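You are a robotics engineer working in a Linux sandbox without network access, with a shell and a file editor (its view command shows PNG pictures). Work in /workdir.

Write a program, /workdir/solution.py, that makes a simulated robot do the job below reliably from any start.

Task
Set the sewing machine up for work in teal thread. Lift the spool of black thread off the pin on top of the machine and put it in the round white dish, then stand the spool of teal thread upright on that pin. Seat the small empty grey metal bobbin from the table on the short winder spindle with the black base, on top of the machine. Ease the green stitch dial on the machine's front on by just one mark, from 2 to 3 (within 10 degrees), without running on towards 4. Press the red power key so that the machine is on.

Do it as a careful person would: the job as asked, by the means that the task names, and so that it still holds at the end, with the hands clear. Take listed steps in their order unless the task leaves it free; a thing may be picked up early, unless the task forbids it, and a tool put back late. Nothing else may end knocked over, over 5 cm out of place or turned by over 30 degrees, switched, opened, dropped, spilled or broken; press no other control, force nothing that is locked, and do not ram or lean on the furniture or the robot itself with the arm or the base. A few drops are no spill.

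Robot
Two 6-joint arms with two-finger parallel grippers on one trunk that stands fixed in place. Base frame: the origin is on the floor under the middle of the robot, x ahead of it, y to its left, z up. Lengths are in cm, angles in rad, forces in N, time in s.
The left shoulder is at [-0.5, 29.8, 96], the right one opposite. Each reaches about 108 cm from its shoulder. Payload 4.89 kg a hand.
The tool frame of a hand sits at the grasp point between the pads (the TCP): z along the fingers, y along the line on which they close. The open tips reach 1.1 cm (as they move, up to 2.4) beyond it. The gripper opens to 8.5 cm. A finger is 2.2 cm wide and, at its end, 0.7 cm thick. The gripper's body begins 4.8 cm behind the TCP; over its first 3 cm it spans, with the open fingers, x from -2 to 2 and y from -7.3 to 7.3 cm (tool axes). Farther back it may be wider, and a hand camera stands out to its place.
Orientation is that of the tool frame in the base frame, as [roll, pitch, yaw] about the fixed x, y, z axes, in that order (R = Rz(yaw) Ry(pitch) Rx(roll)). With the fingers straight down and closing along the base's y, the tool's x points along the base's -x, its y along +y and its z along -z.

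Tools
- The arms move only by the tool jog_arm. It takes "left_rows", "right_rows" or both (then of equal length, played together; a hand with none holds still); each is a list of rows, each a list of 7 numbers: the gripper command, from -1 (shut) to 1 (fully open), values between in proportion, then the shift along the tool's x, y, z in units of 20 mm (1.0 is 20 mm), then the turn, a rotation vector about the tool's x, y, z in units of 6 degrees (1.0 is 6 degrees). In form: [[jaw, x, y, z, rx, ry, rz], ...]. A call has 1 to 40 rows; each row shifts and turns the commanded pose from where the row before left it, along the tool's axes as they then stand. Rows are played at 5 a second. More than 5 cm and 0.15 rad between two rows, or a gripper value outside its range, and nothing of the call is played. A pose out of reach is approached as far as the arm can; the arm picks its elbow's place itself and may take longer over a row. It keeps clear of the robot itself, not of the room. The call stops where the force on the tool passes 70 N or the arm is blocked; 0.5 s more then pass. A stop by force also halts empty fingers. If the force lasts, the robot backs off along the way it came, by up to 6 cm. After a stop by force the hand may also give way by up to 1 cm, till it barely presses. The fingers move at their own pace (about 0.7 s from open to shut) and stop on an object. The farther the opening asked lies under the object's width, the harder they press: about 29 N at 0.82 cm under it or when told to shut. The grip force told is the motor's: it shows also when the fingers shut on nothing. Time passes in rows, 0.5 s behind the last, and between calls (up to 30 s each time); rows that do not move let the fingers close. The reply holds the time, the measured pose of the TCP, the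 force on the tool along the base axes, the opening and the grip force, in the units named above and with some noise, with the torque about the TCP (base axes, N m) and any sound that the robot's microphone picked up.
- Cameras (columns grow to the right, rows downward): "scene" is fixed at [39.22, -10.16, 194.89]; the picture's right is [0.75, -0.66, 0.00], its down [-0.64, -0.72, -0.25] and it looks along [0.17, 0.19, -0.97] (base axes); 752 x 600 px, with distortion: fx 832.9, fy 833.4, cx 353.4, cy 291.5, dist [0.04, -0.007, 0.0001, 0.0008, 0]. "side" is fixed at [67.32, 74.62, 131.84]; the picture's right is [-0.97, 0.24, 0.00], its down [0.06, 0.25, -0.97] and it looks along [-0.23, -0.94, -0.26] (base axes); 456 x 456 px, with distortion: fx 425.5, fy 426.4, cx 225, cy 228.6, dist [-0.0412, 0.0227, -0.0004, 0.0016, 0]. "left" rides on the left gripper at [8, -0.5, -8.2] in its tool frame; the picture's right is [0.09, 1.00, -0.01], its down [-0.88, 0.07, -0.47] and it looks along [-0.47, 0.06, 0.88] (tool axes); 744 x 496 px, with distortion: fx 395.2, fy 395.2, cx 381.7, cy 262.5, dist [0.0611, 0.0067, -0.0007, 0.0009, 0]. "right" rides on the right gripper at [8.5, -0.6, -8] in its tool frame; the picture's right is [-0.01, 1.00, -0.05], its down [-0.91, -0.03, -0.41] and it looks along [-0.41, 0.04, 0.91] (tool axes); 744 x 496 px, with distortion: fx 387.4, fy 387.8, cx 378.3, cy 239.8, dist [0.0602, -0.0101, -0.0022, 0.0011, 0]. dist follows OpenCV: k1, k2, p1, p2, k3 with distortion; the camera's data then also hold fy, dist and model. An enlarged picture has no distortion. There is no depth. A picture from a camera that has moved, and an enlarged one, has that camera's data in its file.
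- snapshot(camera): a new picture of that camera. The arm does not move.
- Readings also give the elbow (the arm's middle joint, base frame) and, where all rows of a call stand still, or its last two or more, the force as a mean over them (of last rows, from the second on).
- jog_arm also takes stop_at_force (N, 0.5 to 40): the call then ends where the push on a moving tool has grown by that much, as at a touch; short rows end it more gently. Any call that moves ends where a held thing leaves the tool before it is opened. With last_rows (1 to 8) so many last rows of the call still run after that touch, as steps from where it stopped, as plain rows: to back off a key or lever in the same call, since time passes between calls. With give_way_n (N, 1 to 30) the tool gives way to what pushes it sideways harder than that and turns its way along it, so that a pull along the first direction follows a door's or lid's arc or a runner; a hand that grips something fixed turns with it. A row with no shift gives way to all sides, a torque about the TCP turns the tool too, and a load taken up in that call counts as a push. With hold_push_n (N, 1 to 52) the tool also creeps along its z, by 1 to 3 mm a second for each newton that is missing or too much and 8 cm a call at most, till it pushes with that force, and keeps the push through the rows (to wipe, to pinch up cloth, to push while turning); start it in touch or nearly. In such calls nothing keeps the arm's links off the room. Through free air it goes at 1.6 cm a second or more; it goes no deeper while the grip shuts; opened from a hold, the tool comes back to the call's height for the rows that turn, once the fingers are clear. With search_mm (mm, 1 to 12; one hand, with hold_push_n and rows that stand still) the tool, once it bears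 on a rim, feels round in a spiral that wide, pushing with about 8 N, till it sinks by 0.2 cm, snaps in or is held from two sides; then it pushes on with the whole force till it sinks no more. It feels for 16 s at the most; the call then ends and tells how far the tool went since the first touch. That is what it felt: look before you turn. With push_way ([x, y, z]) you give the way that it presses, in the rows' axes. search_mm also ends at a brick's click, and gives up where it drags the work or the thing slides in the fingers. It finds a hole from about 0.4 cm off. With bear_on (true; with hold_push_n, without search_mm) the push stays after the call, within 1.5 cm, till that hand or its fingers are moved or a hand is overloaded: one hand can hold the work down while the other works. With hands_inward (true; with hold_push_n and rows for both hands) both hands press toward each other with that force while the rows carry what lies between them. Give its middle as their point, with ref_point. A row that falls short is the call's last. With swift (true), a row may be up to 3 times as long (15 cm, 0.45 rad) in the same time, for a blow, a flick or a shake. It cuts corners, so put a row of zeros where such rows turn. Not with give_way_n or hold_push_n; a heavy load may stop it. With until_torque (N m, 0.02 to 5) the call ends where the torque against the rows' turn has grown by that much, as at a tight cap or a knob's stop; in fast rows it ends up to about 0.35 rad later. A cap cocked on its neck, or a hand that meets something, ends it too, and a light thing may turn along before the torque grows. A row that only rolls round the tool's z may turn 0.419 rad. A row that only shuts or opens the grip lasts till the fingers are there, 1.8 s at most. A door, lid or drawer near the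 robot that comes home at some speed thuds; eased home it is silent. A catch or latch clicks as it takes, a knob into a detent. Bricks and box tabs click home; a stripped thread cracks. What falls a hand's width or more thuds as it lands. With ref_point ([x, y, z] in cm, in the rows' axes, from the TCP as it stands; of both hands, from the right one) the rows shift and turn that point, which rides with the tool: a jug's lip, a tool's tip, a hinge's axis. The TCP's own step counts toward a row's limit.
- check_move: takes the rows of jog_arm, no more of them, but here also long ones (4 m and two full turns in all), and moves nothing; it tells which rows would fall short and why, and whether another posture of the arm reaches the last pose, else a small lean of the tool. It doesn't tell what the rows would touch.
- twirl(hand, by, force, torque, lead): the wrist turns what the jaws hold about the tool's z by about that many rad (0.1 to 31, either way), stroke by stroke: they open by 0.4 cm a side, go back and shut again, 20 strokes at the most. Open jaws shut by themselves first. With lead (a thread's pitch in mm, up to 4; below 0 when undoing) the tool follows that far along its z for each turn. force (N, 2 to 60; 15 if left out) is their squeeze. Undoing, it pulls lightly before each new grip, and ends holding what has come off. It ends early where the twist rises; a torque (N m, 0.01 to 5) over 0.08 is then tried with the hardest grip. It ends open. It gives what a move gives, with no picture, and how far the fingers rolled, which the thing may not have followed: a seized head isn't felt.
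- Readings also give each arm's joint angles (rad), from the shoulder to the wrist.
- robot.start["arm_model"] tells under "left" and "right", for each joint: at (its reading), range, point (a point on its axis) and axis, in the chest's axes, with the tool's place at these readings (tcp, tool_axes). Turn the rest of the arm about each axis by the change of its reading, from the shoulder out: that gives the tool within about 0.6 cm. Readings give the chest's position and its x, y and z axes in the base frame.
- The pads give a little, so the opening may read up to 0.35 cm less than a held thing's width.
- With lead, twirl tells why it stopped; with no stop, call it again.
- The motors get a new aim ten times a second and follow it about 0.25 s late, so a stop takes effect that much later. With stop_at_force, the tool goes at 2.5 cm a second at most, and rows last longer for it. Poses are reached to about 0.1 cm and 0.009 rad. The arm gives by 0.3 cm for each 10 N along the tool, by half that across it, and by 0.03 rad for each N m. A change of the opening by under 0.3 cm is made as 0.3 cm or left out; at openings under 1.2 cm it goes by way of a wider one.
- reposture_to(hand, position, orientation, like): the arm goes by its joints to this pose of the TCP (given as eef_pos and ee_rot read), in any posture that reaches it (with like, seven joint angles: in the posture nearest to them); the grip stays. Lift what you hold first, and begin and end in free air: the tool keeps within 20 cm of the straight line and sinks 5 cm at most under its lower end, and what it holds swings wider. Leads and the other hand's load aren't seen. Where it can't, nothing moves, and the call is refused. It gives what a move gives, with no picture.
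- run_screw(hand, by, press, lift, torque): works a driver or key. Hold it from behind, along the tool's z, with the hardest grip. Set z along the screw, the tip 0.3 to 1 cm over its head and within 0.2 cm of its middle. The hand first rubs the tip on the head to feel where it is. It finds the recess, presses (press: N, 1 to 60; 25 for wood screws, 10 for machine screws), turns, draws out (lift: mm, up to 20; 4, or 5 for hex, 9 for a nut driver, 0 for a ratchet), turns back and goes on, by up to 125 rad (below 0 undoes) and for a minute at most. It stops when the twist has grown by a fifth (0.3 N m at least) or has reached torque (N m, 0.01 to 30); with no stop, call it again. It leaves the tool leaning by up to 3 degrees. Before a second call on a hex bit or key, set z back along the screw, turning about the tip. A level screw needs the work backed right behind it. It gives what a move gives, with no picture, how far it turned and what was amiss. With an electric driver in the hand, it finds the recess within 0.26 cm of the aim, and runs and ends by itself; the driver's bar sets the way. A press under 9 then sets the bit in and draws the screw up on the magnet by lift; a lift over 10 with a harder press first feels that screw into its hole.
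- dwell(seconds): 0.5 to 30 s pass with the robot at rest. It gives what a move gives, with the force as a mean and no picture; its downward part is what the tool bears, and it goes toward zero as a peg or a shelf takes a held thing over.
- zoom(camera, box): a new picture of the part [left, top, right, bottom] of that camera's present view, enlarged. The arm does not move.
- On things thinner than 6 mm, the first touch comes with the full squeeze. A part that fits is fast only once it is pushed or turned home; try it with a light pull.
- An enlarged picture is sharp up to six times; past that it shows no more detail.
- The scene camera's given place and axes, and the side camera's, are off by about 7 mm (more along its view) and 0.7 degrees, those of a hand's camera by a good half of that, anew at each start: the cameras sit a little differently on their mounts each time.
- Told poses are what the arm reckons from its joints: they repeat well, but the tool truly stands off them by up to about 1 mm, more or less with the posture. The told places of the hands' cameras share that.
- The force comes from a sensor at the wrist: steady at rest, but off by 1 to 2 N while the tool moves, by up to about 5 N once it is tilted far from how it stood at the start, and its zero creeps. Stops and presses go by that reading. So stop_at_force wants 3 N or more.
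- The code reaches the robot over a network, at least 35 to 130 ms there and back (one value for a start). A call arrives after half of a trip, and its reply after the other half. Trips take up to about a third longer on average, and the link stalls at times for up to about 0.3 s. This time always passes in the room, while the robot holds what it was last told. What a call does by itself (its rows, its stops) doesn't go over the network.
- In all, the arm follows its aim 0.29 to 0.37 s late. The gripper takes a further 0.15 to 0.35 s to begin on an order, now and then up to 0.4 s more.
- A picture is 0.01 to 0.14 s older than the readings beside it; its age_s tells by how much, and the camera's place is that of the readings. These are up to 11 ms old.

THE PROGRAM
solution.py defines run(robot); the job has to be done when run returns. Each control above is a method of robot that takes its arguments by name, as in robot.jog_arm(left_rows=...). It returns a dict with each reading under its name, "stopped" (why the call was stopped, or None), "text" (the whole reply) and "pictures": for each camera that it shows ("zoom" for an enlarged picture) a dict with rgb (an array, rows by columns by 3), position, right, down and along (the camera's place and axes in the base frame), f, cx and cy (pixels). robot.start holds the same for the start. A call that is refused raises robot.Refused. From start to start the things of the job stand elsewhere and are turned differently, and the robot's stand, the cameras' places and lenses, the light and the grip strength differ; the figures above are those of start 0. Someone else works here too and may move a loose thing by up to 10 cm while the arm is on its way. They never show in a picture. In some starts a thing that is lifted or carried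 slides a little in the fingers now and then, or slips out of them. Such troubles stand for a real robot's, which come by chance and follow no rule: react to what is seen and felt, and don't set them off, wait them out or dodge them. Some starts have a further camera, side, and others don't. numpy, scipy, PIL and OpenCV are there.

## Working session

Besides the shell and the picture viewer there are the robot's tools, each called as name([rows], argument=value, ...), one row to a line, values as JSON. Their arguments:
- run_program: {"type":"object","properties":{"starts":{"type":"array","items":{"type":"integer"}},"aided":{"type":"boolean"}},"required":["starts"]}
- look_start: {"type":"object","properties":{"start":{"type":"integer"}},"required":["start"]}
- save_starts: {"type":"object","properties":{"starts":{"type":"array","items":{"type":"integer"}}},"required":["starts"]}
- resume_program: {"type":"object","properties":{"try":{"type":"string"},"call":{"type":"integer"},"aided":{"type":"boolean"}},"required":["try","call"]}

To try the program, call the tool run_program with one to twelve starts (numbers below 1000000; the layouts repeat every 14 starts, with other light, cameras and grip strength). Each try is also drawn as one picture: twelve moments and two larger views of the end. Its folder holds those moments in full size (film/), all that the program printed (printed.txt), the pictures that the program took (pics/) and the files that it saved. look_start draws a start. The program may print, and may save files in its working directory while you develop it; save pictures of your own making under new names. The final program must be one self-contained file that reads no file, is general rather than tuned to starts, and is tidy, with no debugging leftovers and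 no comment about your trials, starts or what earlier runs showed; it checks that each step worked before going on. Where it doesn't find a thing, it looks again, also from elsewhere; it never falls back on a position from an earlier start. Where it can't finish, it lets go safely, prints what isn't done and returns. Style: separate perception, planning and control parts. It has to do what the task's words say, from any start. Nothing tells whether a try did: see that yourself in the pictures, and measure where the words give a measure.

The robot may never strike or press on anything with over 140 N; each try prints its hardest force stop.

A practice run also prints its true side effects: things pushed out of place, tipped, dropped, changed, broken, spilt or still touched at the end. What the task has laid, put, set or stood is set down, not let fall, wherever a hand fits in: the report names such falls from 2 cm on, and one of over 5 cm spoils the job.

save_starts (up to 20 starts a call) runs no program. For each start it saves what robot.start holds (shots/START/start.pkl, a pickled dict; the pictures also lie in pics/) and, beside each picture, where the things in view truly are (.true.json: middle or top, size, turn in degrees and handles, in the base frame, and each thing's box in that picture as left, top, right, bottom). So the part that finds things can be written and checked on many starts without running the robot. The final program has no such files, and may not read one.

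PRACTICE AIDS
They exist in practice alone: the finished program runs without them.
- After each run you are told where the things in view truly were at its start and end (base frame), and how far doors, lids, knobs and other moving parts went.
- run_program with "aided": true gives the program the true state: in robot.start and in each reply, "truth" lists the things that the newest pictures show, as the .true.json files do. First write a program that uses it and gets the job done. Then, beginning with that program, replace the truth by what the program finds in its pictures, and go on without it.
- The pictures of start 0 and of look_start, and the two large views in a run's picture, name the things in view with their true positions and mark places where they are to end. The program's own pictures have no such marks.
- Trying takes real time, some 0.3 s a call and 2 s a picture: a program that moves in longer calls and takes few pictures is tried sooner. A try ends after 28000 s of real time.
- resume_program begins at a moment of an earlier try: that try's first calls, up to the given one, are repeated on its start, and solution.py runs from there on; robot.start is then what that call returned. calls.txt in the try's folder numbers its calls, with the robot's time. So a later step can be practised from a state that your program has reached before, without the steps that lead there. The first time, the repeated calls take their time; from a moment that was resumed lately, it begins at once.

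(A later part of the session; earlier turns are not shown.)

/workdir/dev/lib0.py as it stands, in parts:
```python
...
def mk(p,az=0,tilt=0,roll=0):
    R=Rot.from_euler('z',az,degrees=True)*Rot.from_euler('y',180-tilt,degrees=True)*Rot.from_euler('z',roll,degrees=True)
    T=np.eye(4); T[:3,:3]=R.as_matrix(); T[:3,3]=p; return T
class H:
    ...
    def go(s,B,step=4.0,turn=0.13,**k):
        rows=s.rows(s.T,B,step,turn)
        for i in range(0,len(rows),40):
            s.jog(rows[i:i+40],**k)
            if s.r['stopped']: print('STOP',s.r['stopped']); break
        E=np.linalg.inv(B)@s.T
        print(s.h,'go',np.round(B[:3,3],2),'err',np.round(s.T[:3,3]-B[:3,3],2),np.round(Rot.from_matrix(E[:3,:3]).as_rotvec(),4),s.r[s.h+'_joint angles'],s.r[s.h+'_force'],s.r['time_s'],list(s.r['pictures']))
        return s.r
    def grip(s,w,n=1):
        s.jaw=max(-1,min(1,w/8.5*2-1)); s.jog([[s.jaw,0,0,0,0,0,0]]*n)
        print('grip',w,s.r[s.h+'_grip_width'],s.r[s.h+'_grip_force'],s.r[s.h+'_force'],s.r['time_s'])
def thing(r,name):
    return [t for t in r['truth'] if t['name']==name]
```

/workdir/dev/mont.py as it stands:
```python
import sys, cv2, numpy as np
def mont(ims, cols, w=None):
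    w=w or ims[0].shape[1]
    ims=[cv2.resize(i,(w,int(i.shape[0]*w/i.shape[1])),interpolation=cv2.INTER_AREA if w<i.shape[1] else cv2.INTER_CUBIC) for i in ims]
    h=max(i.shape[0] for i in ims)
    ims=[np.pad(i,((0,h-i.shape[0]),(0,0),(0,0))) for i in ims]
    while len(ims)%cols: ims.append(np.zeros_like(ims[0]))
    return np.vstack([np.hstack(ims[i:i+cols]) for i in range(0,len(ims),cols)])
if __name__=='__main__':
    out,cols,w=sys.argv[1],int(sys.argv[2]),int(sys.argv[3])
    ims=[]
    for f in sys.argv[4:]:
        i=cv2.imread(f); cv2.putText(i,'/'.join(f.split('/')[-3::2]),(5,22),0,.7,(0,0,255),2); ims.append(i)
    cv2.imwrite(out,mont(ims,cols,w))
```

View /workdir/dev/m1.png

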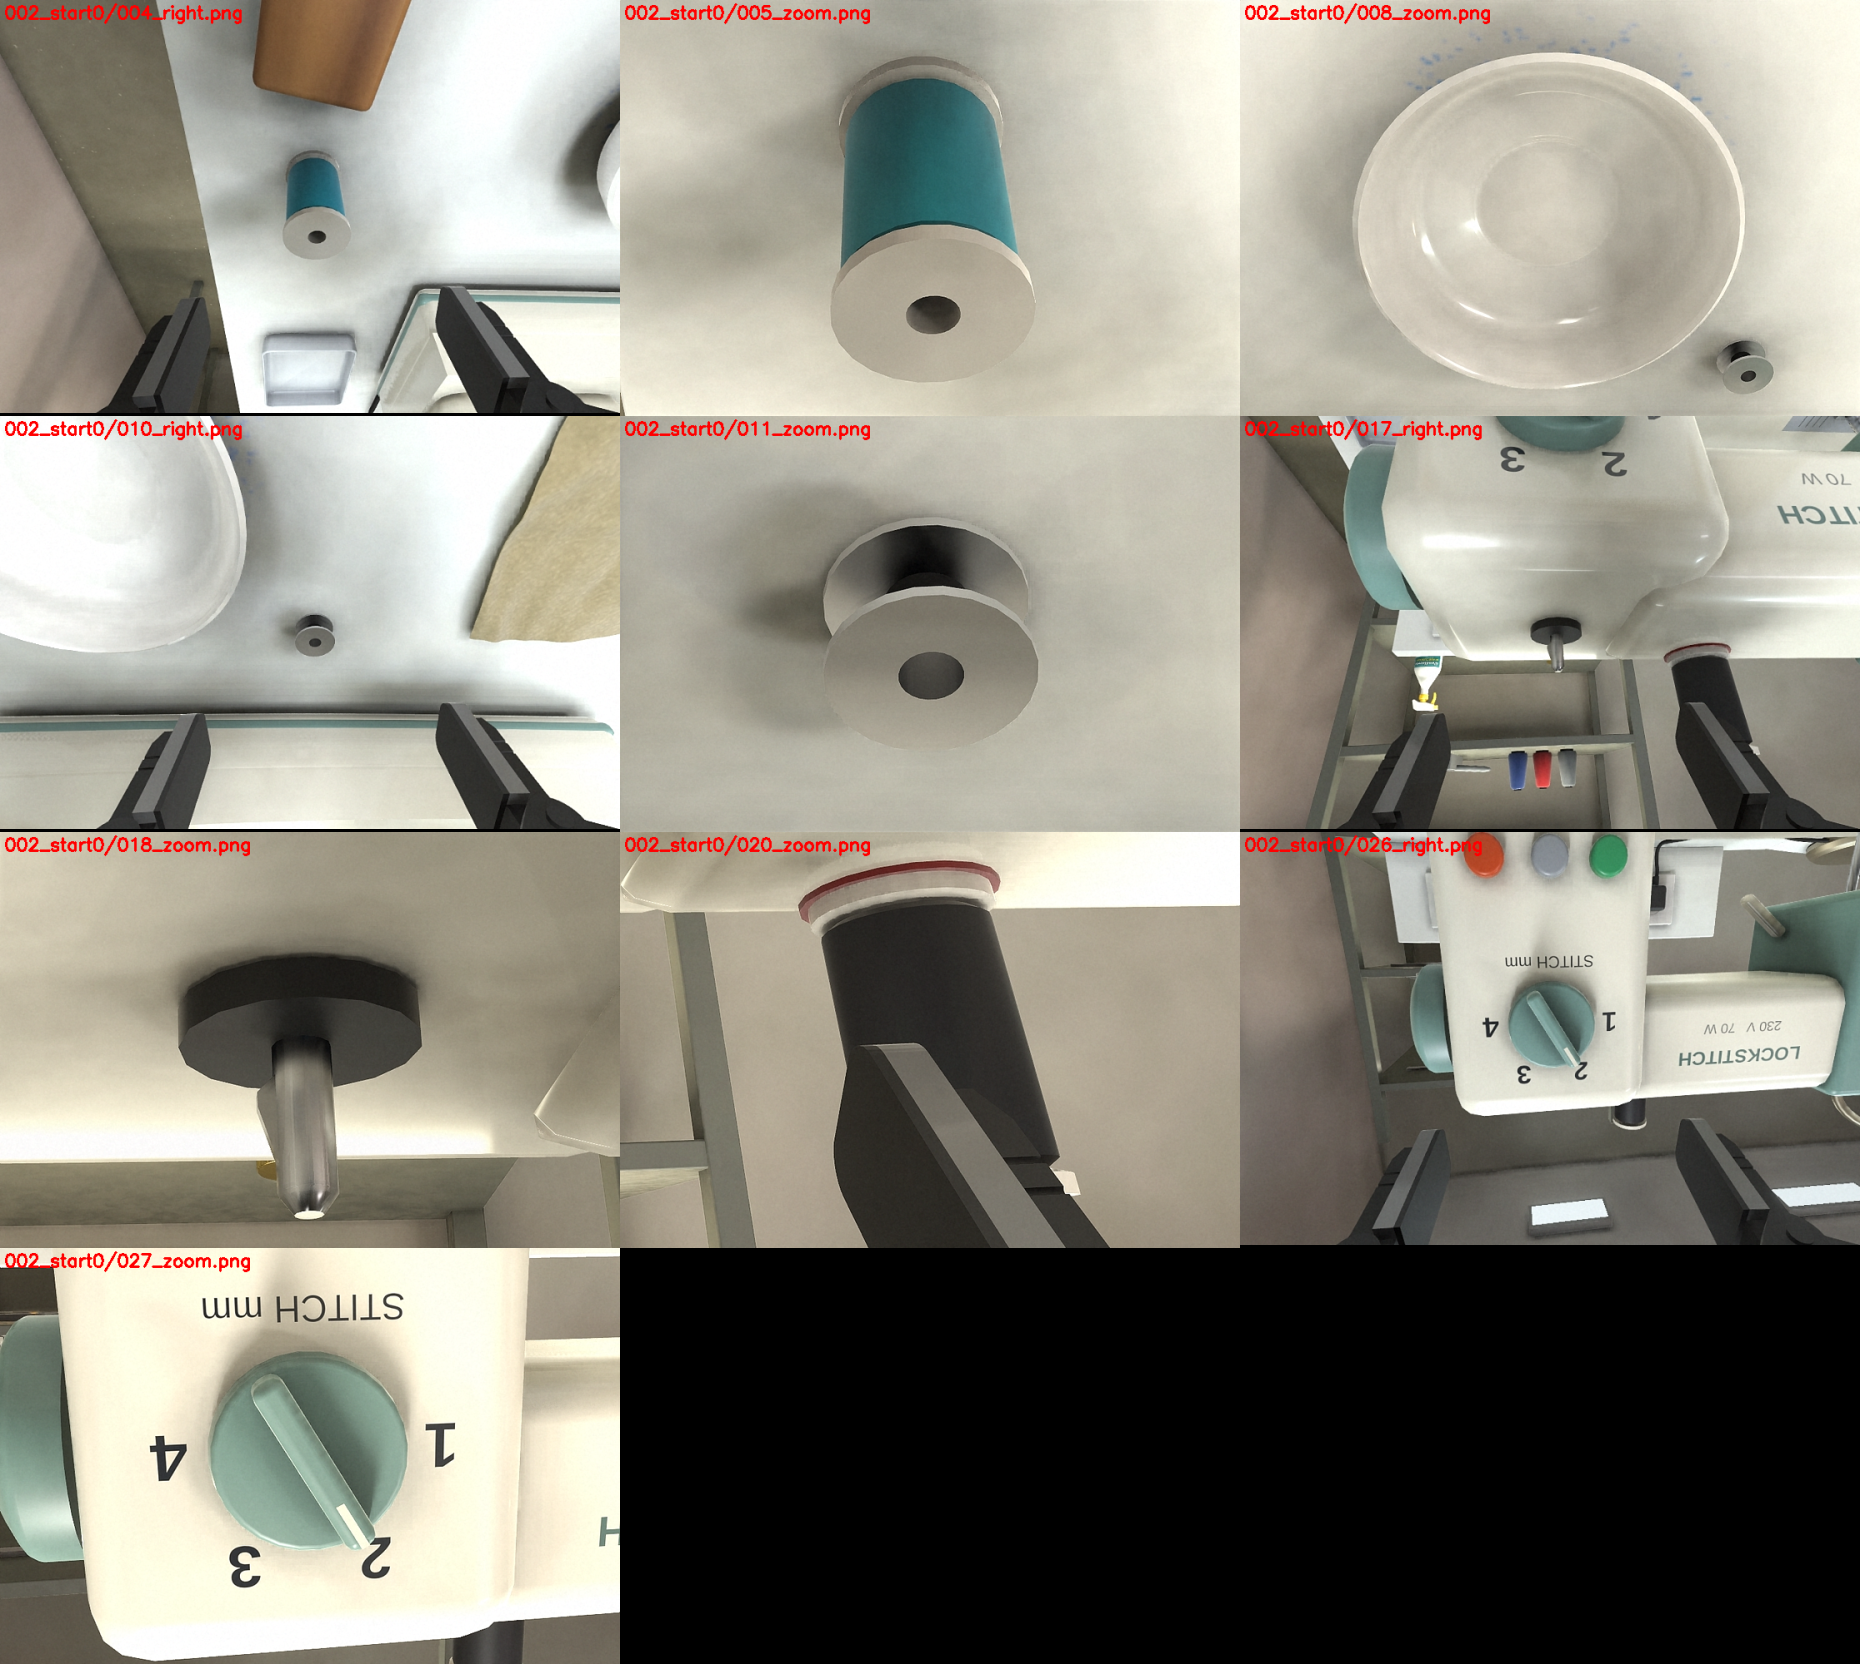

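View /workdir/dev/m2.png

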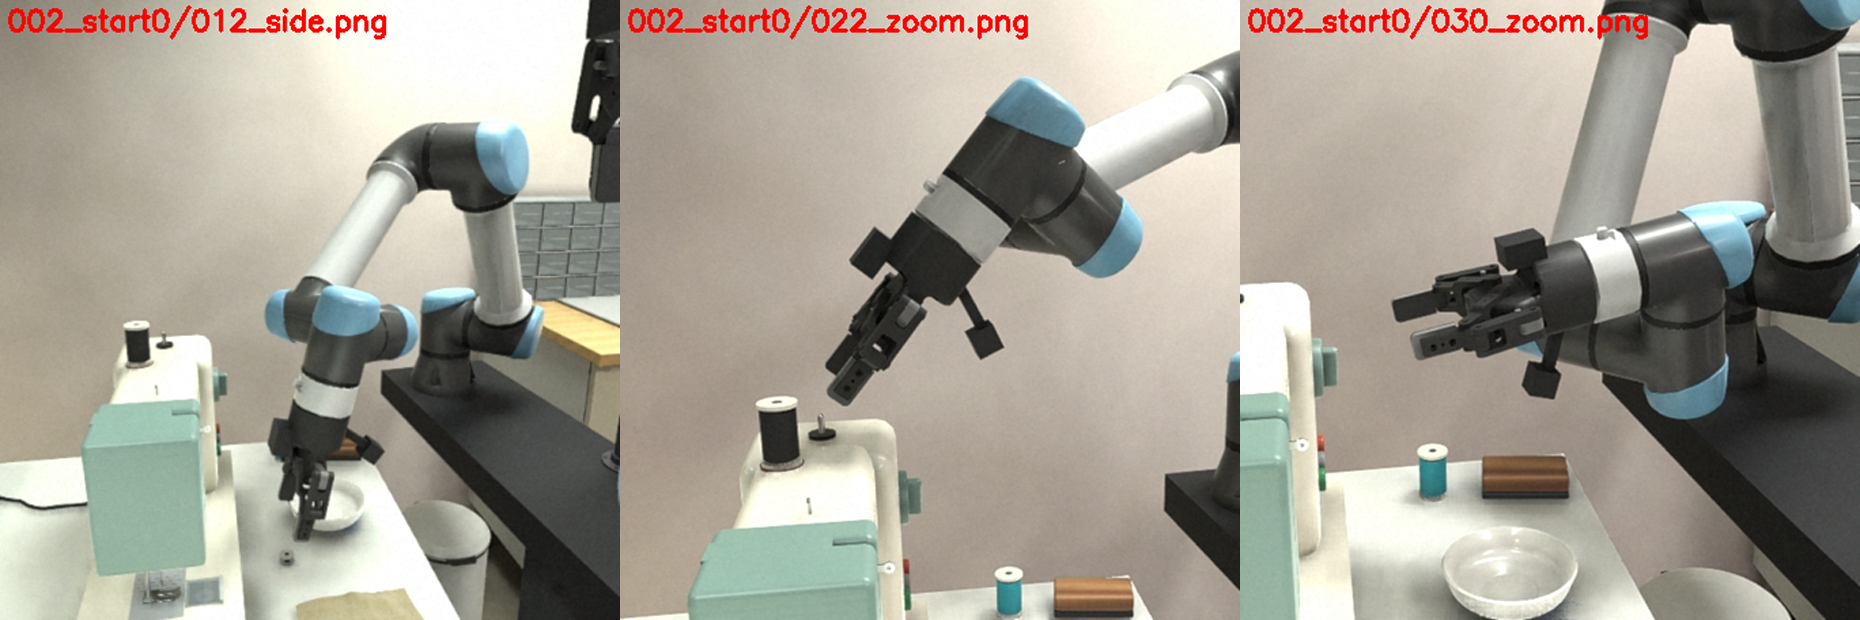

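```bash
cd /workdir && cat >> dev/lib0.py <<'E'
def zoom_at(robot,cam,p,half):
    pic=robot.snapshot(camera=cam)['pictures'][cam]
    d=np.array(p)-pic['position']; u=pic['cx']+pic['f']*d@pic['right']/(d@pic['along']); v=pic['cy']+pic['f']*d@pic['down']/(d@pic['along'])
    r=half*pic['f']/(d@pic['along']); Hh,W=pic['rgb'].shape[:2]; a=W/Hh
    try:
        z=robot.zoom(camera=cam,box=[max(0,int(u-r*a)),max(0,int(v-r)),min(W,int(u+r*a)),min(Hh,int(v+r))])
    except robot.Refused as e: print('refused',e)
def extra(r):
    skip=('left_','right_','chest','truth','pictures','text','time_s','right joints','left joints')
    return {k:v for k,v in r.items() if not k.startswith(skip) and v is not None}
def st(R,tag=''):
    r=R.r; print(tag,r[R.h+'_eef_pos'],r[R.h+'_force'],r[R.h+'_moment'],r[R.h+'_grip_width'],extra(r))
E
sed -i "s/        print(s.h,'go'.*/        print(s.h,'go',np.round(B[:3,3],2),'err',np.round(s.T[:3,3]-B[:3,3],2),np.round(Rot.from_matrix(E[:3,:3]).as_rotvec(),3),s.r[s.h+'_force'],s.r[s.h+'_moment'],s.r[s.h+'_grip_width'],extra(s.r))/" dev/lib0.py
cat dev/lib0.py - > solution.py <<'E'
def at(p,az,tilt,reach,roll=0):
    T=mk(p,az,tilt,roll); T[:3,3]-=reach*T[:3,2]; return T
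def run(robot):
    s=robot.start; Z=np.array([0,0,1.])
    R=H(robot,'right'); L=H(robot,'left')
    pin=np.array(thing(s,'spool pin')[0]['top']); wd=np.array(thing(s,'bobbin winder spindle')[0]['top'])
    dial=np.array(thing(s,'stitch length dial')[0]['centre']); key=np.array(thing(s,'sewing machine power key')[0]['centre'])
    bob=np.array(thing(s,'empty bobbin')[0]['centre']); teal=min((np.array(t['centre']) for t in thing(s,'spool of thread')),key=lambda p:p[2])
    dish=np.array(thing(s,'sorting dish')[0]['top'])
    L.go(mk([38,45,130]))
    g=pin+3.5*Z
    R.go(at(g,35,30,8)); R.grip(5); robot.snapshot(camera='right')
    R.go(at(g,35,30,1.2),1.5); R.go(at(g,35,30,1.2)); R.grip(0); robot.snapshot(camera='right'); zoom_at(robot,'side',g,8)
    R.go(at(g+6*Z,35,30,1.2),1); robot.snapshot(camera='right'); zoom_at(robot,'right',pin+2.5*Z,3.5); zoom_at(robot,'side',g,8)
    R.go(at([48,0,117],35,30,1.2))
    R.go(at(dish+8*Z,35,30,1.2)); robot.snapshot(camera='right')
    R.go(at(dish+4.2*Z,35,30,1.2))
    R.go(at(dish+3*Z,35,30,1.2),0.1,stop_at_force=4); R.grip(5); R.go(at(dish+3.5*Z,35,30,10),2); robot.snapshot(camera='right')
    g=teal+1*Z
    R.go(at(g,35,30,10)); R.go(at(g,35,30,1.2),1.5); R.go(at(g,35,30,1.2)); R.grip(0); robot.snapshot(camera='right')
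    R.go(at([49,-15,117],35,30,1.2))
    g=pin+3.5*Z
    R.go(at(g+6*Z,35,30,1.2));R.go(at(g+6*Z,35,30,1.2)); robot.snapshot(camera='right')
    R.go(at(g-0.5*Z,35,30,1.2),0.2,stop_at_force=5); robot.snapshot(camera='right'); R.grip(5); R.go(at(g,35,30,8),2); robot.snapshot(camera='right')
    R.go(at([48,5,115],35,15,1.2)); R.grip(4)
    g=bob
    R.go(at(g,35,15,8)); R.go(at(g,35,15,2.25),1.5); R.go(at(g,35,15,2.25)); zoom_at(robot,'right',g,2); R.grip(0); zoom_at(robot,'right',g,2);zoom_at(robot,'side',g,6)
    R.go(at([50,7,112],35,15,2.25))
    g=wd+0.58*Z
    R.go(at(g+2.5*Z,35,15,2.25)); R.go(at(g+2.5*Z,35,15,2.25)); zoom_at(robot,'right',g+Z,2.5)
    for h in (1.8,1.5,1.2,1.0,0.8,0.6,0.4,0.2,0.1,0,-0.1,-0.2):
        R.go(at(g+h*Z,35,15,2.25),0.1,stop_at_force=15)
        if R.r['right_force'][2]>18: break
    zoom_at(robot,'right',g,2); R.grip(4); R.go(at(g,35,15,6),2); zoom_at(robot,'right',g,2)
    R.go(mk([50,-4,115],0,50))
    az=-4.4
    R.go(at(dial,az,90,8,-30)); R.grip(3); robot.snapshot(camera='side')
    R.go(at(dial,az,90,2.9,-30),1); zoom_at(robot,'right',dial,4); zoom_at(robot,'scene',dial,6); R.grip(0)
    for a in range(-20,31,10): R.go(at(dial,az,90,2.9,a),turn=0.06)
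    R.grip(3); R.go(at(dial,az,90,8,30)); zoom_at(robot,'right',dial,4)
    R.go(at(key+[-6,0,6],az,55,3)); R.grip(0)
    T=mk(key,az,55); T[:3,3]-=2.4*T[:3,2]-1.0*T[:3,0]; u=np.array([.997,-.077,0])
    def off(d): B=T.copy(); B[:3,3]+=d*u; return B
    R.go(off(-2)); zoom_at(robot,'right',key,4); robot.snapshot(camera='scene'); robot.snapshot(camera='side')
    for d in (-.7,-.5,-.4,-.3,-.2,-.1,0,.1,.2,.3):
        R.go(off(d),0.1,stop_at_force=15); print(thing(R.r,'sewing machine power key')[0]['now'])
        if R.r['right_force'][0]<-18: break
    R.go(off(-2)); zoom_at(robot,'right',key,4); robot.snapshot(camera='scene'); robot.snapshot(camera='side')
    R.go(mk([42,-4,110],0,50));robot.snapshot(camera='right')
E
```

```text
(no output)
```

run_program(starts=[0], aided=true)

```text
start 0: the program ran to its end; ended at 133 s after 117 calls; force stops 0; side effects: none; picture: runs/003_start0/film.png
truly, at the start (base frame, cm): spool of thread middle [71.3, 3.1, 109.9], turned -94.0 degrees; sorting dish top [46.5, 1.1, 80.5], turned 172.0 degrees; spool of thread middle [49.3, -18.1, 82.3], turned 20.0 degrees; spool pin top [71.3, 3.1, 107.4], turned -94.0 degrees; empty bobbin middle [54.3, 9.1, 80.3], turned -126.0 degrees; bobbin winder spindle top [68.2, -4.7, 107.2], turned -94.0 degrees; stitch length dial middle [61.2, -4.4, 100.6], turned to -30.0 degrees (shut -90.0, open 90.0); sewing machine power key middle [61.3, -7.5, 92.0], slid to -0.0 (shut 0.0, open 0.3); take-up lever middle [66.0, 19.2, 105.4], slid to 0.01 (shut 0.0, open 5.0); bobbin winder middle [68.2, -4.7, 107.2], slid to 0.0 (shut 0.0, open 1.2)
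truly, at the end (base frame, cm): spool of thread middle [46.5, 1.1, 83.0], turned -94.0 degrees; sorting dish top [46.5, 1.1, 80.5], turned 172.0 degrees; spool of thread middle [71.2, 3.0, 109.9], turned 21.0 degrees; spool pin top [71.3, 3.1, 107.4], turned -94.0 degrees; empty bobbin middle [68.2, -4.7, 107.8], turned -125.0 degrees; bobbin winder spindle top [68.2, -4.7, 107.2], turned -94.0 degrees; stitch length dial middle [61.2, -4.4, 100.6], turned to 30.0 degrees (shut -90.0, open 90.0); sewing machine power key middle [61.3, -7.5, 92.0], slid to -0.0 (shut 0.0, open 0.3); bobbin winder middle [68.2, -4.7, 107.2], slid to 0.0 (shut 0.0, open 1.2); reverse key middle [61.6, -4.3, 92.0], slid to -0.0 (shut 0.0, open 0.3); sew key middle [61.8, -1.3, 92.0], slid to -0.0 (shut 0.0, open 0.3); handwheel middle [67.9, -12.4, 101.3], turned to -0.0 degrees (shut 0.0, open 360.0); sorting dish middle [46.5, 1.1, 81.6], turned 172.0 degrees; felt dusting block middle [39.7, -17.1, 81.1], turned -14.0 degrees; take-up lever middle [66.0, 19.2, 105.4], slid to 0.01 (shut 0.0, open 5.0); sewing machine middle [69.2, 8.3, 96.1], turned -94.0 degrees
truly, parts that move: stitch length dial turns from -90 (shut) to 90 (open) degrees: -30 at the start, -30 to 30 on the way, 30 at the end; sewing machine power key slides from 0 (shut) to 3 (open) mm: -0 at the start, -0 to 3 on the way, -0 at the end; take-up lever slides from 0 (shut) to 50 (open) mm: 0.1 at the start, 0.1 to 0.1 on the way, 0.1 at the end; bobbin winder slides from 0 (shut) to 12 (open) mm: 0 at the start, 0 to 0 on the way, 0 at the end; handwheel turns from 0 (shut) to 360 (open) degrees: -0 at the start, -0 to -0 on the way, -0 at the end; sew key slides from 0 (shut) to 3 (open) mm: -0 at the start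, -0 to -0 on the way, -0 at the end; presser foot lever turns from 0 (shut) to 50 (open) degrees: -0 at the start, -0 to -0 on the way, -0 at the end; reverse key slides from 0 (shut) to 3 (open) mm: -0 at the start, -0 to -0 on the way, -0 at the end
 [ 0.     0.001 -0.002] [0.7, -1.0, 1.8] [0.01, 0.13, -0.28] 0.8 {}
right go [ 58.31  -4.18 100.6 ] err [ 0.03 -0.03 -0.02] [0.004 0.002 0.002] [2.6, -2.5, 2.3] [0.07, 0.73, -0.18] 0.8 {}
right go [ 58.31  -4.18 100.6 ] err [ 0.02 -0.04 -0.02] [-0.003  0.004 -0.006] [1.8, -2.9, 2.0] [-0.01, 0.12, -0.3] 0.8 {}
right go [ 58.31  -4.18 100.6 ] err [ 0.02 -0.03 -0.02] [0.001 0.    0.007] [3.6, -4.3, 2.1] [0.03, 0.62, -0.23] 0.8 {}
right go [ 58.31  -4.18 100.6 ] err [ 0.02 -0.04 -0.03] [ 0.001 -0.002 -0.002] [3.4, -4.3, 2.0] [0.06, 0.32, -0.2] 0.8 {}
grip 3 2.96 0.0 [-2.1, 1.4, 2.4] 107.7
right go [ 53.22  -3.79 100.6 ] err [-0.27  0.19  0.17] [-0.001 -0.002 -0.002] [-1.0, 1.9, 2.4] [0.07, 0.37, -0.24] 2.96 {}
right go [52.85 -7.31 99.72] err [ 0.1  -0.03 -0.06] [-0.006  0.002 -0.   ] [-1.0, 0.7, 2.2] [-0.02, 0.21, -0.05] 2.96 {}
grip 0 0.0 23.5 [-0.8, 0.7, 2.5] 112.9
right go [56.77 -7.15 92.56] err [0.02 0.08 0.03] [-0.002  0.002 -0.   ] [-0.9, 1.9, 2.5] [-0.11, 0.24, -0.18] 0.0 {}
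right go [58.07 -7.25 92.56] err [-0.04 -0.06  0.04] [-0.002  0.002 -0.   ] [-0.6, 1.4, 2.0] [-0.09, 0.2, -0.14] 0.0 {}
-0.0
right go [58.27 -7.27 92.56] err [-0.11 -0.   -0.08] [ 0.006 -0.005 -0.   ] [-0.6, 1.5, 2.1] [-0.07, 0.22, -0.14] 0.0 {}
-0.0
right go [58.37 -7.27 92.56] err [ 0.08 -0.04  0.01] [-0.003  0.002 -0.   ] [-0.6, 1.4, 2.5] [-0.06, 0.26, -0.14] 0.0 {}
-0.0
right go [58.47 -7.28 92.56] err [-0.01 -0.03  0.02] [-0.003  0.002 -0.001] [-0.4, 1.3, 2.1] [-0.06, 0.21, -0.13] 0.0 {}
-0.0
right go [58.57 -7.29 92.56] err [-0.07  0.02  0.  ] [ 0.006 -0.006 -0.   ] [-3.6, 1.2, 2.2] [-0.07, 0.2, -0.14] 0.0 {}
0.03
right go [58.67 -7.3  92.56] err [-0.03  0.01  0.02] [-0.003  0.004 -0.001] [-4.6, 1.0, 2.0] [-0.11, 0.23, -0.18] 0.0 {'heard': 'click'}
0.17
right go [58.77 -7.31 92.56] err [-0.06 -0.01  0.04] [-0.002  0.002 -0.   ] [-5.8, 1.5, 3.4] [-0.11, 0.16, -0.19] 0.0 {}
0.23
right go [58.87 -7.31 92.56] err [-0.08  0.01  0.01] [0.004 0.002 0.005] [-8.4, 0.9, 3.6] [-0.04, 0.17, -0.11] 0.0 {}
0.3
right go [58.97 -7.32 92.56] err [-0.17  0.   -0.01] [ 0.002 -0.005 -0.003] [-14.5, -0.2, 3.6] [-0.05, 0.18, -0.18] 0.0 {}
0.3
right go [59.07 -7.33 92.56] err [-0.25  0.01  0.01] [-0.005  0.002  0.003] [-21.0, 0.1, 3.3] [-0.03, 0.23, -0.17] 0.0 {}
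0.3
right go [56.77 -7.15 92.56] err [ 0.64 -0.04 -0.11] [-0.001 -0.005 -0.001] [-0.4, 1.5, 1.7] [-0.07, 0.2, -0.16] 0.0 {}
right go [ 42.  -4. 110.] err [0.05 0.09 0.01] [ 0.004  0.004 -0.001] [-0.5, 0.8, 1.9] [-0.03, 0.2, -0.09] 0.0 {}
```

```bash
cd /workdir && cut -c1-190 runs/003_start0/printed.txt | sed 's/right go//' | head -62; ls runs/003_start0/pics/*.png | xargs -n1 basename | tr '\n' ' '
```

```text
left go [ 38.  45. 130.] err [-0.05 -0.06 -0.08] [ 0.004 -0.002 -0.002] [0.2, -0.4, 0.4] [0.07, 0.02, 0.01] 8.51 {}
 [ 68.02   0.81 117.83] err [-0.06  0.01 -0.02] [-0.     0.003 -0.003] [-1.3, 0.4, 0.7] [-0.1, -0.11, -0.04] 8.51 {}
grip 5 4.99 0.1 [-0.7, 1.0, 0.8] 7.1
 [ 70.81   2.76 111.94] err [ 0.02 -0.02  0.01] [-0.    -0.    -0.003] [-1.3, 0.5, 1.3] [-0.1, -0.1, -0.05] 4.99 {}
 [ 70.81   2.76 111.94] err [ 0.02 -0.04 -0.02] [-0.003  0.002  0.009] [-0.9, 0.3, 1.1] [-0.08, -0.05, -0.02] 4.99 {}
grip 0 3.04 28.6 [-0.6, 0.2, 0.9] 11.4
 [ 70.81   2.76 117.94] err [-0.02  0.07  0.  ] [-0.    -0.    -0.003] [-0.7, 0.5, 0.7] [-0.11, -0.03, -0.03] 3.04 {}
 [ 47.51  -0.34 118.04] err [-0.07  0.04 -0.06] [-0.    -0.    -0.003] [-0.8, 0.9, 0.3] [-0.13, -0.07, -0.05] 3.04 {}
 [46.01  0.76 89.54] err [0.02 0.03 0.07] [ 0.004 -0.001  0.005] [-0.9, 0.5, 1.0] [-0.1, -0.05, -0.02] 3.04 {}
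 [46.01  0.76 85.74] err [-0.05 -0.07  0.08] [-0.    -0.001 -0.003] [-0.4, 0.2, 1.5] [-0.09, 0.03, 0.02] 3.04 {}
STOP stopped in row 11 (right hand): the force on the tool changed by as much as was asked; the commanded pose now lies on the row's line, as far along as the tool got
 [46.01  0.76 84.54] err [ 0.03 -0.01  0.48] [-0.    -0.001 -0.003] [-0.7, 1.5, 1.6] [-0.21, -0.03, -0.08] 3.04 {'stopped': "stopped in row 11 (right hand): the force on the tool cha
grip 5 5.04 0.2 [-0.9, 1.3, 1.2] 24.8
 [42.4  -1.77 92.66] err [ 0.09 -0.02  0.05] [0.    0.007 0.008] [-0.4, 0.2, 0.6] [-0.03, -0.01, -0.01] 5.04 {}
 [ 45.2  -20.97  91.96] err [ 0.05  0.08 -0.02] [-0.004 -0.    -0.005] [-0.9, 1.0, 0.8] [-0.16, -0.07, -0.06] 5.04 {}
 [ 48.81 -18.44  84.34] err [ 0.02 -0.01  0.02] [0.    0.004 0.003] [-1.1, 0.3, 0.9] [-0.08, -0.07, -0.02] 5.04 {}
 [ 48.81 -18.44  84.34] err [ 0.   -0.03  0.01] [ 0.005 -0.007  0.   ] [-1.1, 0.4, 0.9] [-0.1, -0.08, -0.04] 5.04 {}
grip 0 3.01 29.4 [-1.1, 0.7, 1.3] 33.3
 [ 48.51 -15.34 118.04] err [ 0.12 -0.11 -0.01] [-0.003 -0.    -0.003] [-1.0, 0.5, 0.3] [-0.08, -0.1, -0.05] 3.01 {}
 [ 70.81   2.76 117.94] err [ 0.01  0.09 -0.13] [-0.001  0.001  0.005] [-0.9, 0.1, 0.3] [-0.04, -0.09, -0.01] 3.01 {}
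 [ 70.81   2.76 117.94] err [ 0.04 -0.08  0.01] [ 0.001 -0.001 -0.005] [-0.9, 0.0, 0.3] [0.0, -0.09, -0.02] 3.01 {}
STOP stopped in row 33 (right hand): the force on the tool changed by as much as was asked; the commanded pose now lies on the row's line, as far along as the tool got
 [ 70.81   2.76 111.44] err [-0.04 -0.09  0.53] [ 0.002 -0.001 -0.003] [-0.4, 0.6, 2.4] [-0.08, -0.06, -0.01] 3.01 {'stopped': "stopped in row 33 (right hand): the force on the tool 
grip 5 4.99 0.1 [-1.0, 0.3, 1.3] 48.5
 [ 68.02   0.81 117.83] err [ 0.04 -0.02  0.01] [-0.001  0.001  0.009] [-0.4, 0.0, 0.6] [-0.03, -0.03, -0.02] 4.99 {}
 [ 47.75   4.82 116.16] err [ 0.   -0.05  0.02] [ 0.001  0.002 -0.002] [0.2, 0.4, 0.1] [-0.03, 0.02, 0.0] 4.99 {}
grip 4 4.0 0.1 [0.1, 0.0, 0.1] 53.7
 [52.6   7.91 88.03] err [-0.    0.11 -0.07] [ 0.001 -0.    -0.002] [-0.7, 0.5, 1.5] [-0.1, -0.07, -0.01] 4.0 {}
 [53.82  8.77 82.47] err [0.01 0.01 0.03] [ 0.001 -0.    -0.002] [0.0, -0.2, 0.4] [0.02, 0.01, 0.04] 4.0 {}
 [53.82  8.77 82.47] err [0.01 0.01 0.03] [-0.006  0.002  0.001] [-0.5, 0.1, 0.2] [0.0, -0.08, 0.02] 4.0 {}
grip 0 2.0 28.7 [-0.3, -0.1, 0.2] 60.3
 [ 49.52   6.67 114.17] err [-0.09  0.01  0.03] [ 0.001 -0.002 -0.002] [-0.3, 0.4, -0.2] [-0.04, -0.08, -0.02] 2.0 {}
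 [ 67.72  -5.03 112.45] err [-0.06 -0.09  0.01] [ 0.001 -0.004 -0.002] [0.1, 0.5, 0.2] [-0.07, 0.01, 0.02] 2.0 {}
 [ 67.72  -5.03 112.45] err [-0.02 -0.04 -0.01] [-0.001  0.007  0.009] [-0.8, 0.2, 0.2] [-0.03, -0.13, -0.01] 2.0 {}
 [ 67.72  -5.03 111.75] err [ 0.07  0.02 -0.02] [ 0.003 -0.005 -0.004] [0.0, 0.1, 0.5] [-0.03, 0.01, 0.01] 2.0 {}
 [ 67.72  -5.03 111.45] err [ 0.02 -0.05  0.06] [-0.004  0.005 -0.002] [-0.2, 0.4, 0.7] [-0.06, -0.02, 0.02] 2.0 {}
 [ 67.72  -5.03 111.15] err [-0.04 -0.05 -0.01] [ 0.001 -0.005 -0.002] [2.2, -1.3, 0.8] [-0.11, -0.03, 0.0] 2.0 {}
 [ 67.72  -5.03 110.95] err [-0.01 -0.03  0.07] [ 0.004 -0.003 -0.002] [0.5, -3.2, 2.2] [-0.11, -0.06, 0.0] 2.0 {}
 [ 67.72  -5.03 110.75] err [ 0.02 -0.02  0.01] [0.002 0.009 0.   ] [0.9, -3.8, 2.9] [-0.13, 0.07, 0.03] 2.0 {}
 [ 67.72  -5.03 110.55] err [ 0.01 -0.02 -0.05] [-0.003 -0.     0.003] [-0.4, -4.2, 1.5] [-0.14, -0.02, 0.01] 2.0 {}
 [ 67.72  -5.03 110.35] err [ 0.04 -0.05 -0.03] [ 0.001 -0.     0.003] [0.2, -3.7, 1.5] [-0.11, 0.02, 0.02] 2.0 {}
 [ 67.72  -5.03 110.15] err [ 0.01 -0.03  0.06] [ 0.003 -0.     0.005] [2.0, -5.5, 2.8] [-0.11, -0.03, 0.0] 2.0 {}
 [ 67.72  -5.03 110.05] err [ 0.03 -0.04  0.03] [ 0.001 -0.004 -0.006] [-0.5, -7.6, 2.3] [-0.16, -0.14, -0.01] 2.0 {}
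 [ 67.72  -5.03 109.95] err [ 0.03 -0.02  0.03] [-0.001  0.002 -0.002] [3.7, -7.2, 3.0] [-0.19, -0.07, -0.01] 2.0 {}
 [ 67.72  -5.03 109.85] err [ 0.03 -0.02  0.1 ] [0.    0.004 0.   ] [1.8, -8.9, 4.2] [-0.19, -0.03, -0.02] 2.0 {}
 [ 67.72  -5.03 109.75] err [-0.   -0.03  0.19] [ 0.004 -0.008  0.002] [3.4, -7.1, 8.2] [-0.14, -0.08, 0.0] 2.0 {}
grip 4 4.0 0.2 [-0.3, 0.2, 0.9] 85.4
 [ 66.93  -5.59 113.58] err [-0.09  0.3  -0.39] [-0.011  0.002 -0.002] [-0.9, 0.5, 0.1] [-0.06, -0.13, -0.02] 4.0 {}
 [ 50.  -4. 115.] err [-0.04 -0.05 -0.05] [ 0.    -0.002 -0.001] [-0.4, 1.0, 1.8] [-0.07, 0.15, -0.09] 4.0 {}
 [ 53.22  -3.79 100.6 ] err [-0.02  0.09  0.05] [-0.007  0.007  0.005] [-1.4, 1.2, 2.9] [0.05, 0.45, -0.1] 4.0 {}
grip 3 3.01 0.1 [-1.8, 1.0, 2.4] 92.7
 [ 58.31  -4.18 100.6 ] err [ 0.04 -0.   -0.05] [-0.001  0.001 -0.   ] [-1.3, 2.0, 2.1] [0.03, 0.33, -0.25] 3.01 {}
grip 0 0.8 28.6 [-2.1, 0.5, 3.0] 97.0
 [ 58.31  -4.18 100.6 ] err [ 0.03 -0.02 -0.02] [0.004 0.001 0.002] [-0.3, -1.4, 3.3] [0.02, 0.62, -0.17] 0.8 {}
 [ 58.31  -4.18 100.6 ] err [ 0.03 -0.03 -0.02] [ 0.     0.001 -0.002] [0.7, -1.0, 1.8] [0.01, 0.13, -0.28] 0.8 {}
 [ 58.31  -4.18 100.6 ] err [ 0.03 -0.03 -0.02] [0.004 0.002 0.002] [2.6, -2.5, 2.3] [0.07, 0.73, -0.18] 0.8 {}
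 [ 58.31  -4.18 100.6 ] err [ 0.02 -0.04 -0.02] [-0.003  0.004 -0.006] [1.8, -2.9, 2.0] [-0.01, 0.12, -0.3] 0.8 {}
 [ 58.31  -4.18 100.6 ] err [ 0.02 -0.03 -0.02] [0.001 0.    0.007] [3.6, -4.3, 2.1] [0.03, 0.62, -0.23] 0.8 {}
 [ 58.31  -4.18 100.6 ] err [ 0.02 -0.04 -0.03] [ 0.001 -0.002 -0.002] [3.4, -4.3, 2.0] [0.06, 0.32, -0.2] 0.8 {}
grip 3 2.96 0.0 [-2.1, 1.4, 2.4] 107.7
 [ 53.22  -3.79 100.6 ] err [-0.27  0.19  0.17] [-0.001 -0.002 -0.002] [-1.0, 1.9, 2.4] [0.07, 0.37, -0.24] 2.96 {}
 [52.85 -7.31 99.72] err [ 0.1  -0.03 -0.06] [-0.006  0.002 -0.   ] [-1.0, 0.7, 2.2] [-0.02, 0.21, -0.05] 2.96 {}
000_left.png 000_right.png 000_scene.png 000_side.png 005_right.png 010_right.png 011_side.png 012_zoom.png 014_right.png 015_right.png 016_zoom.png 017_side.png 018_zoom.png 022_right.png 028_right.png 034_right.png 039_right.png 042_right.png 045_right.png 053_right.png 054_zoom.png 056_right.png 057_zoom.png 058_side.png 059_zoom.png 064_right.png 065_zoom.png 081_right.png 082_zoom.png 086_right.png 087_zoom.png 092_side.png 094_right.png 095_zoom.png 096_scene.png 097_zoom.png 109_right.png 110_zoom.png 115_right.png 116_zoom.png 117_scene.png 118_side.png 132_right.png 133_zoom.png 134_scene.png 135_side.png 137_right.png 
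```

```bash
cd /workdir && P=runs/003_start0/pics; python3 dev/mont.py dev/m1.png 3 600 $P/005_right.png $P/010_right.png $P/014_right.png $P/016_zoom.png $P/022_right.png $P/039_right.png $P/056_right.png $P/065_zoom.png $P/087_zoom.png;  python3 dev/mont.py dev/m2.png 3 600 $P/095_zoom.png $P/115_right.png $P/132_right.png $P/117_scene.png $P/134_scene.png $P/137_right.png
```

```text
(no output)
```

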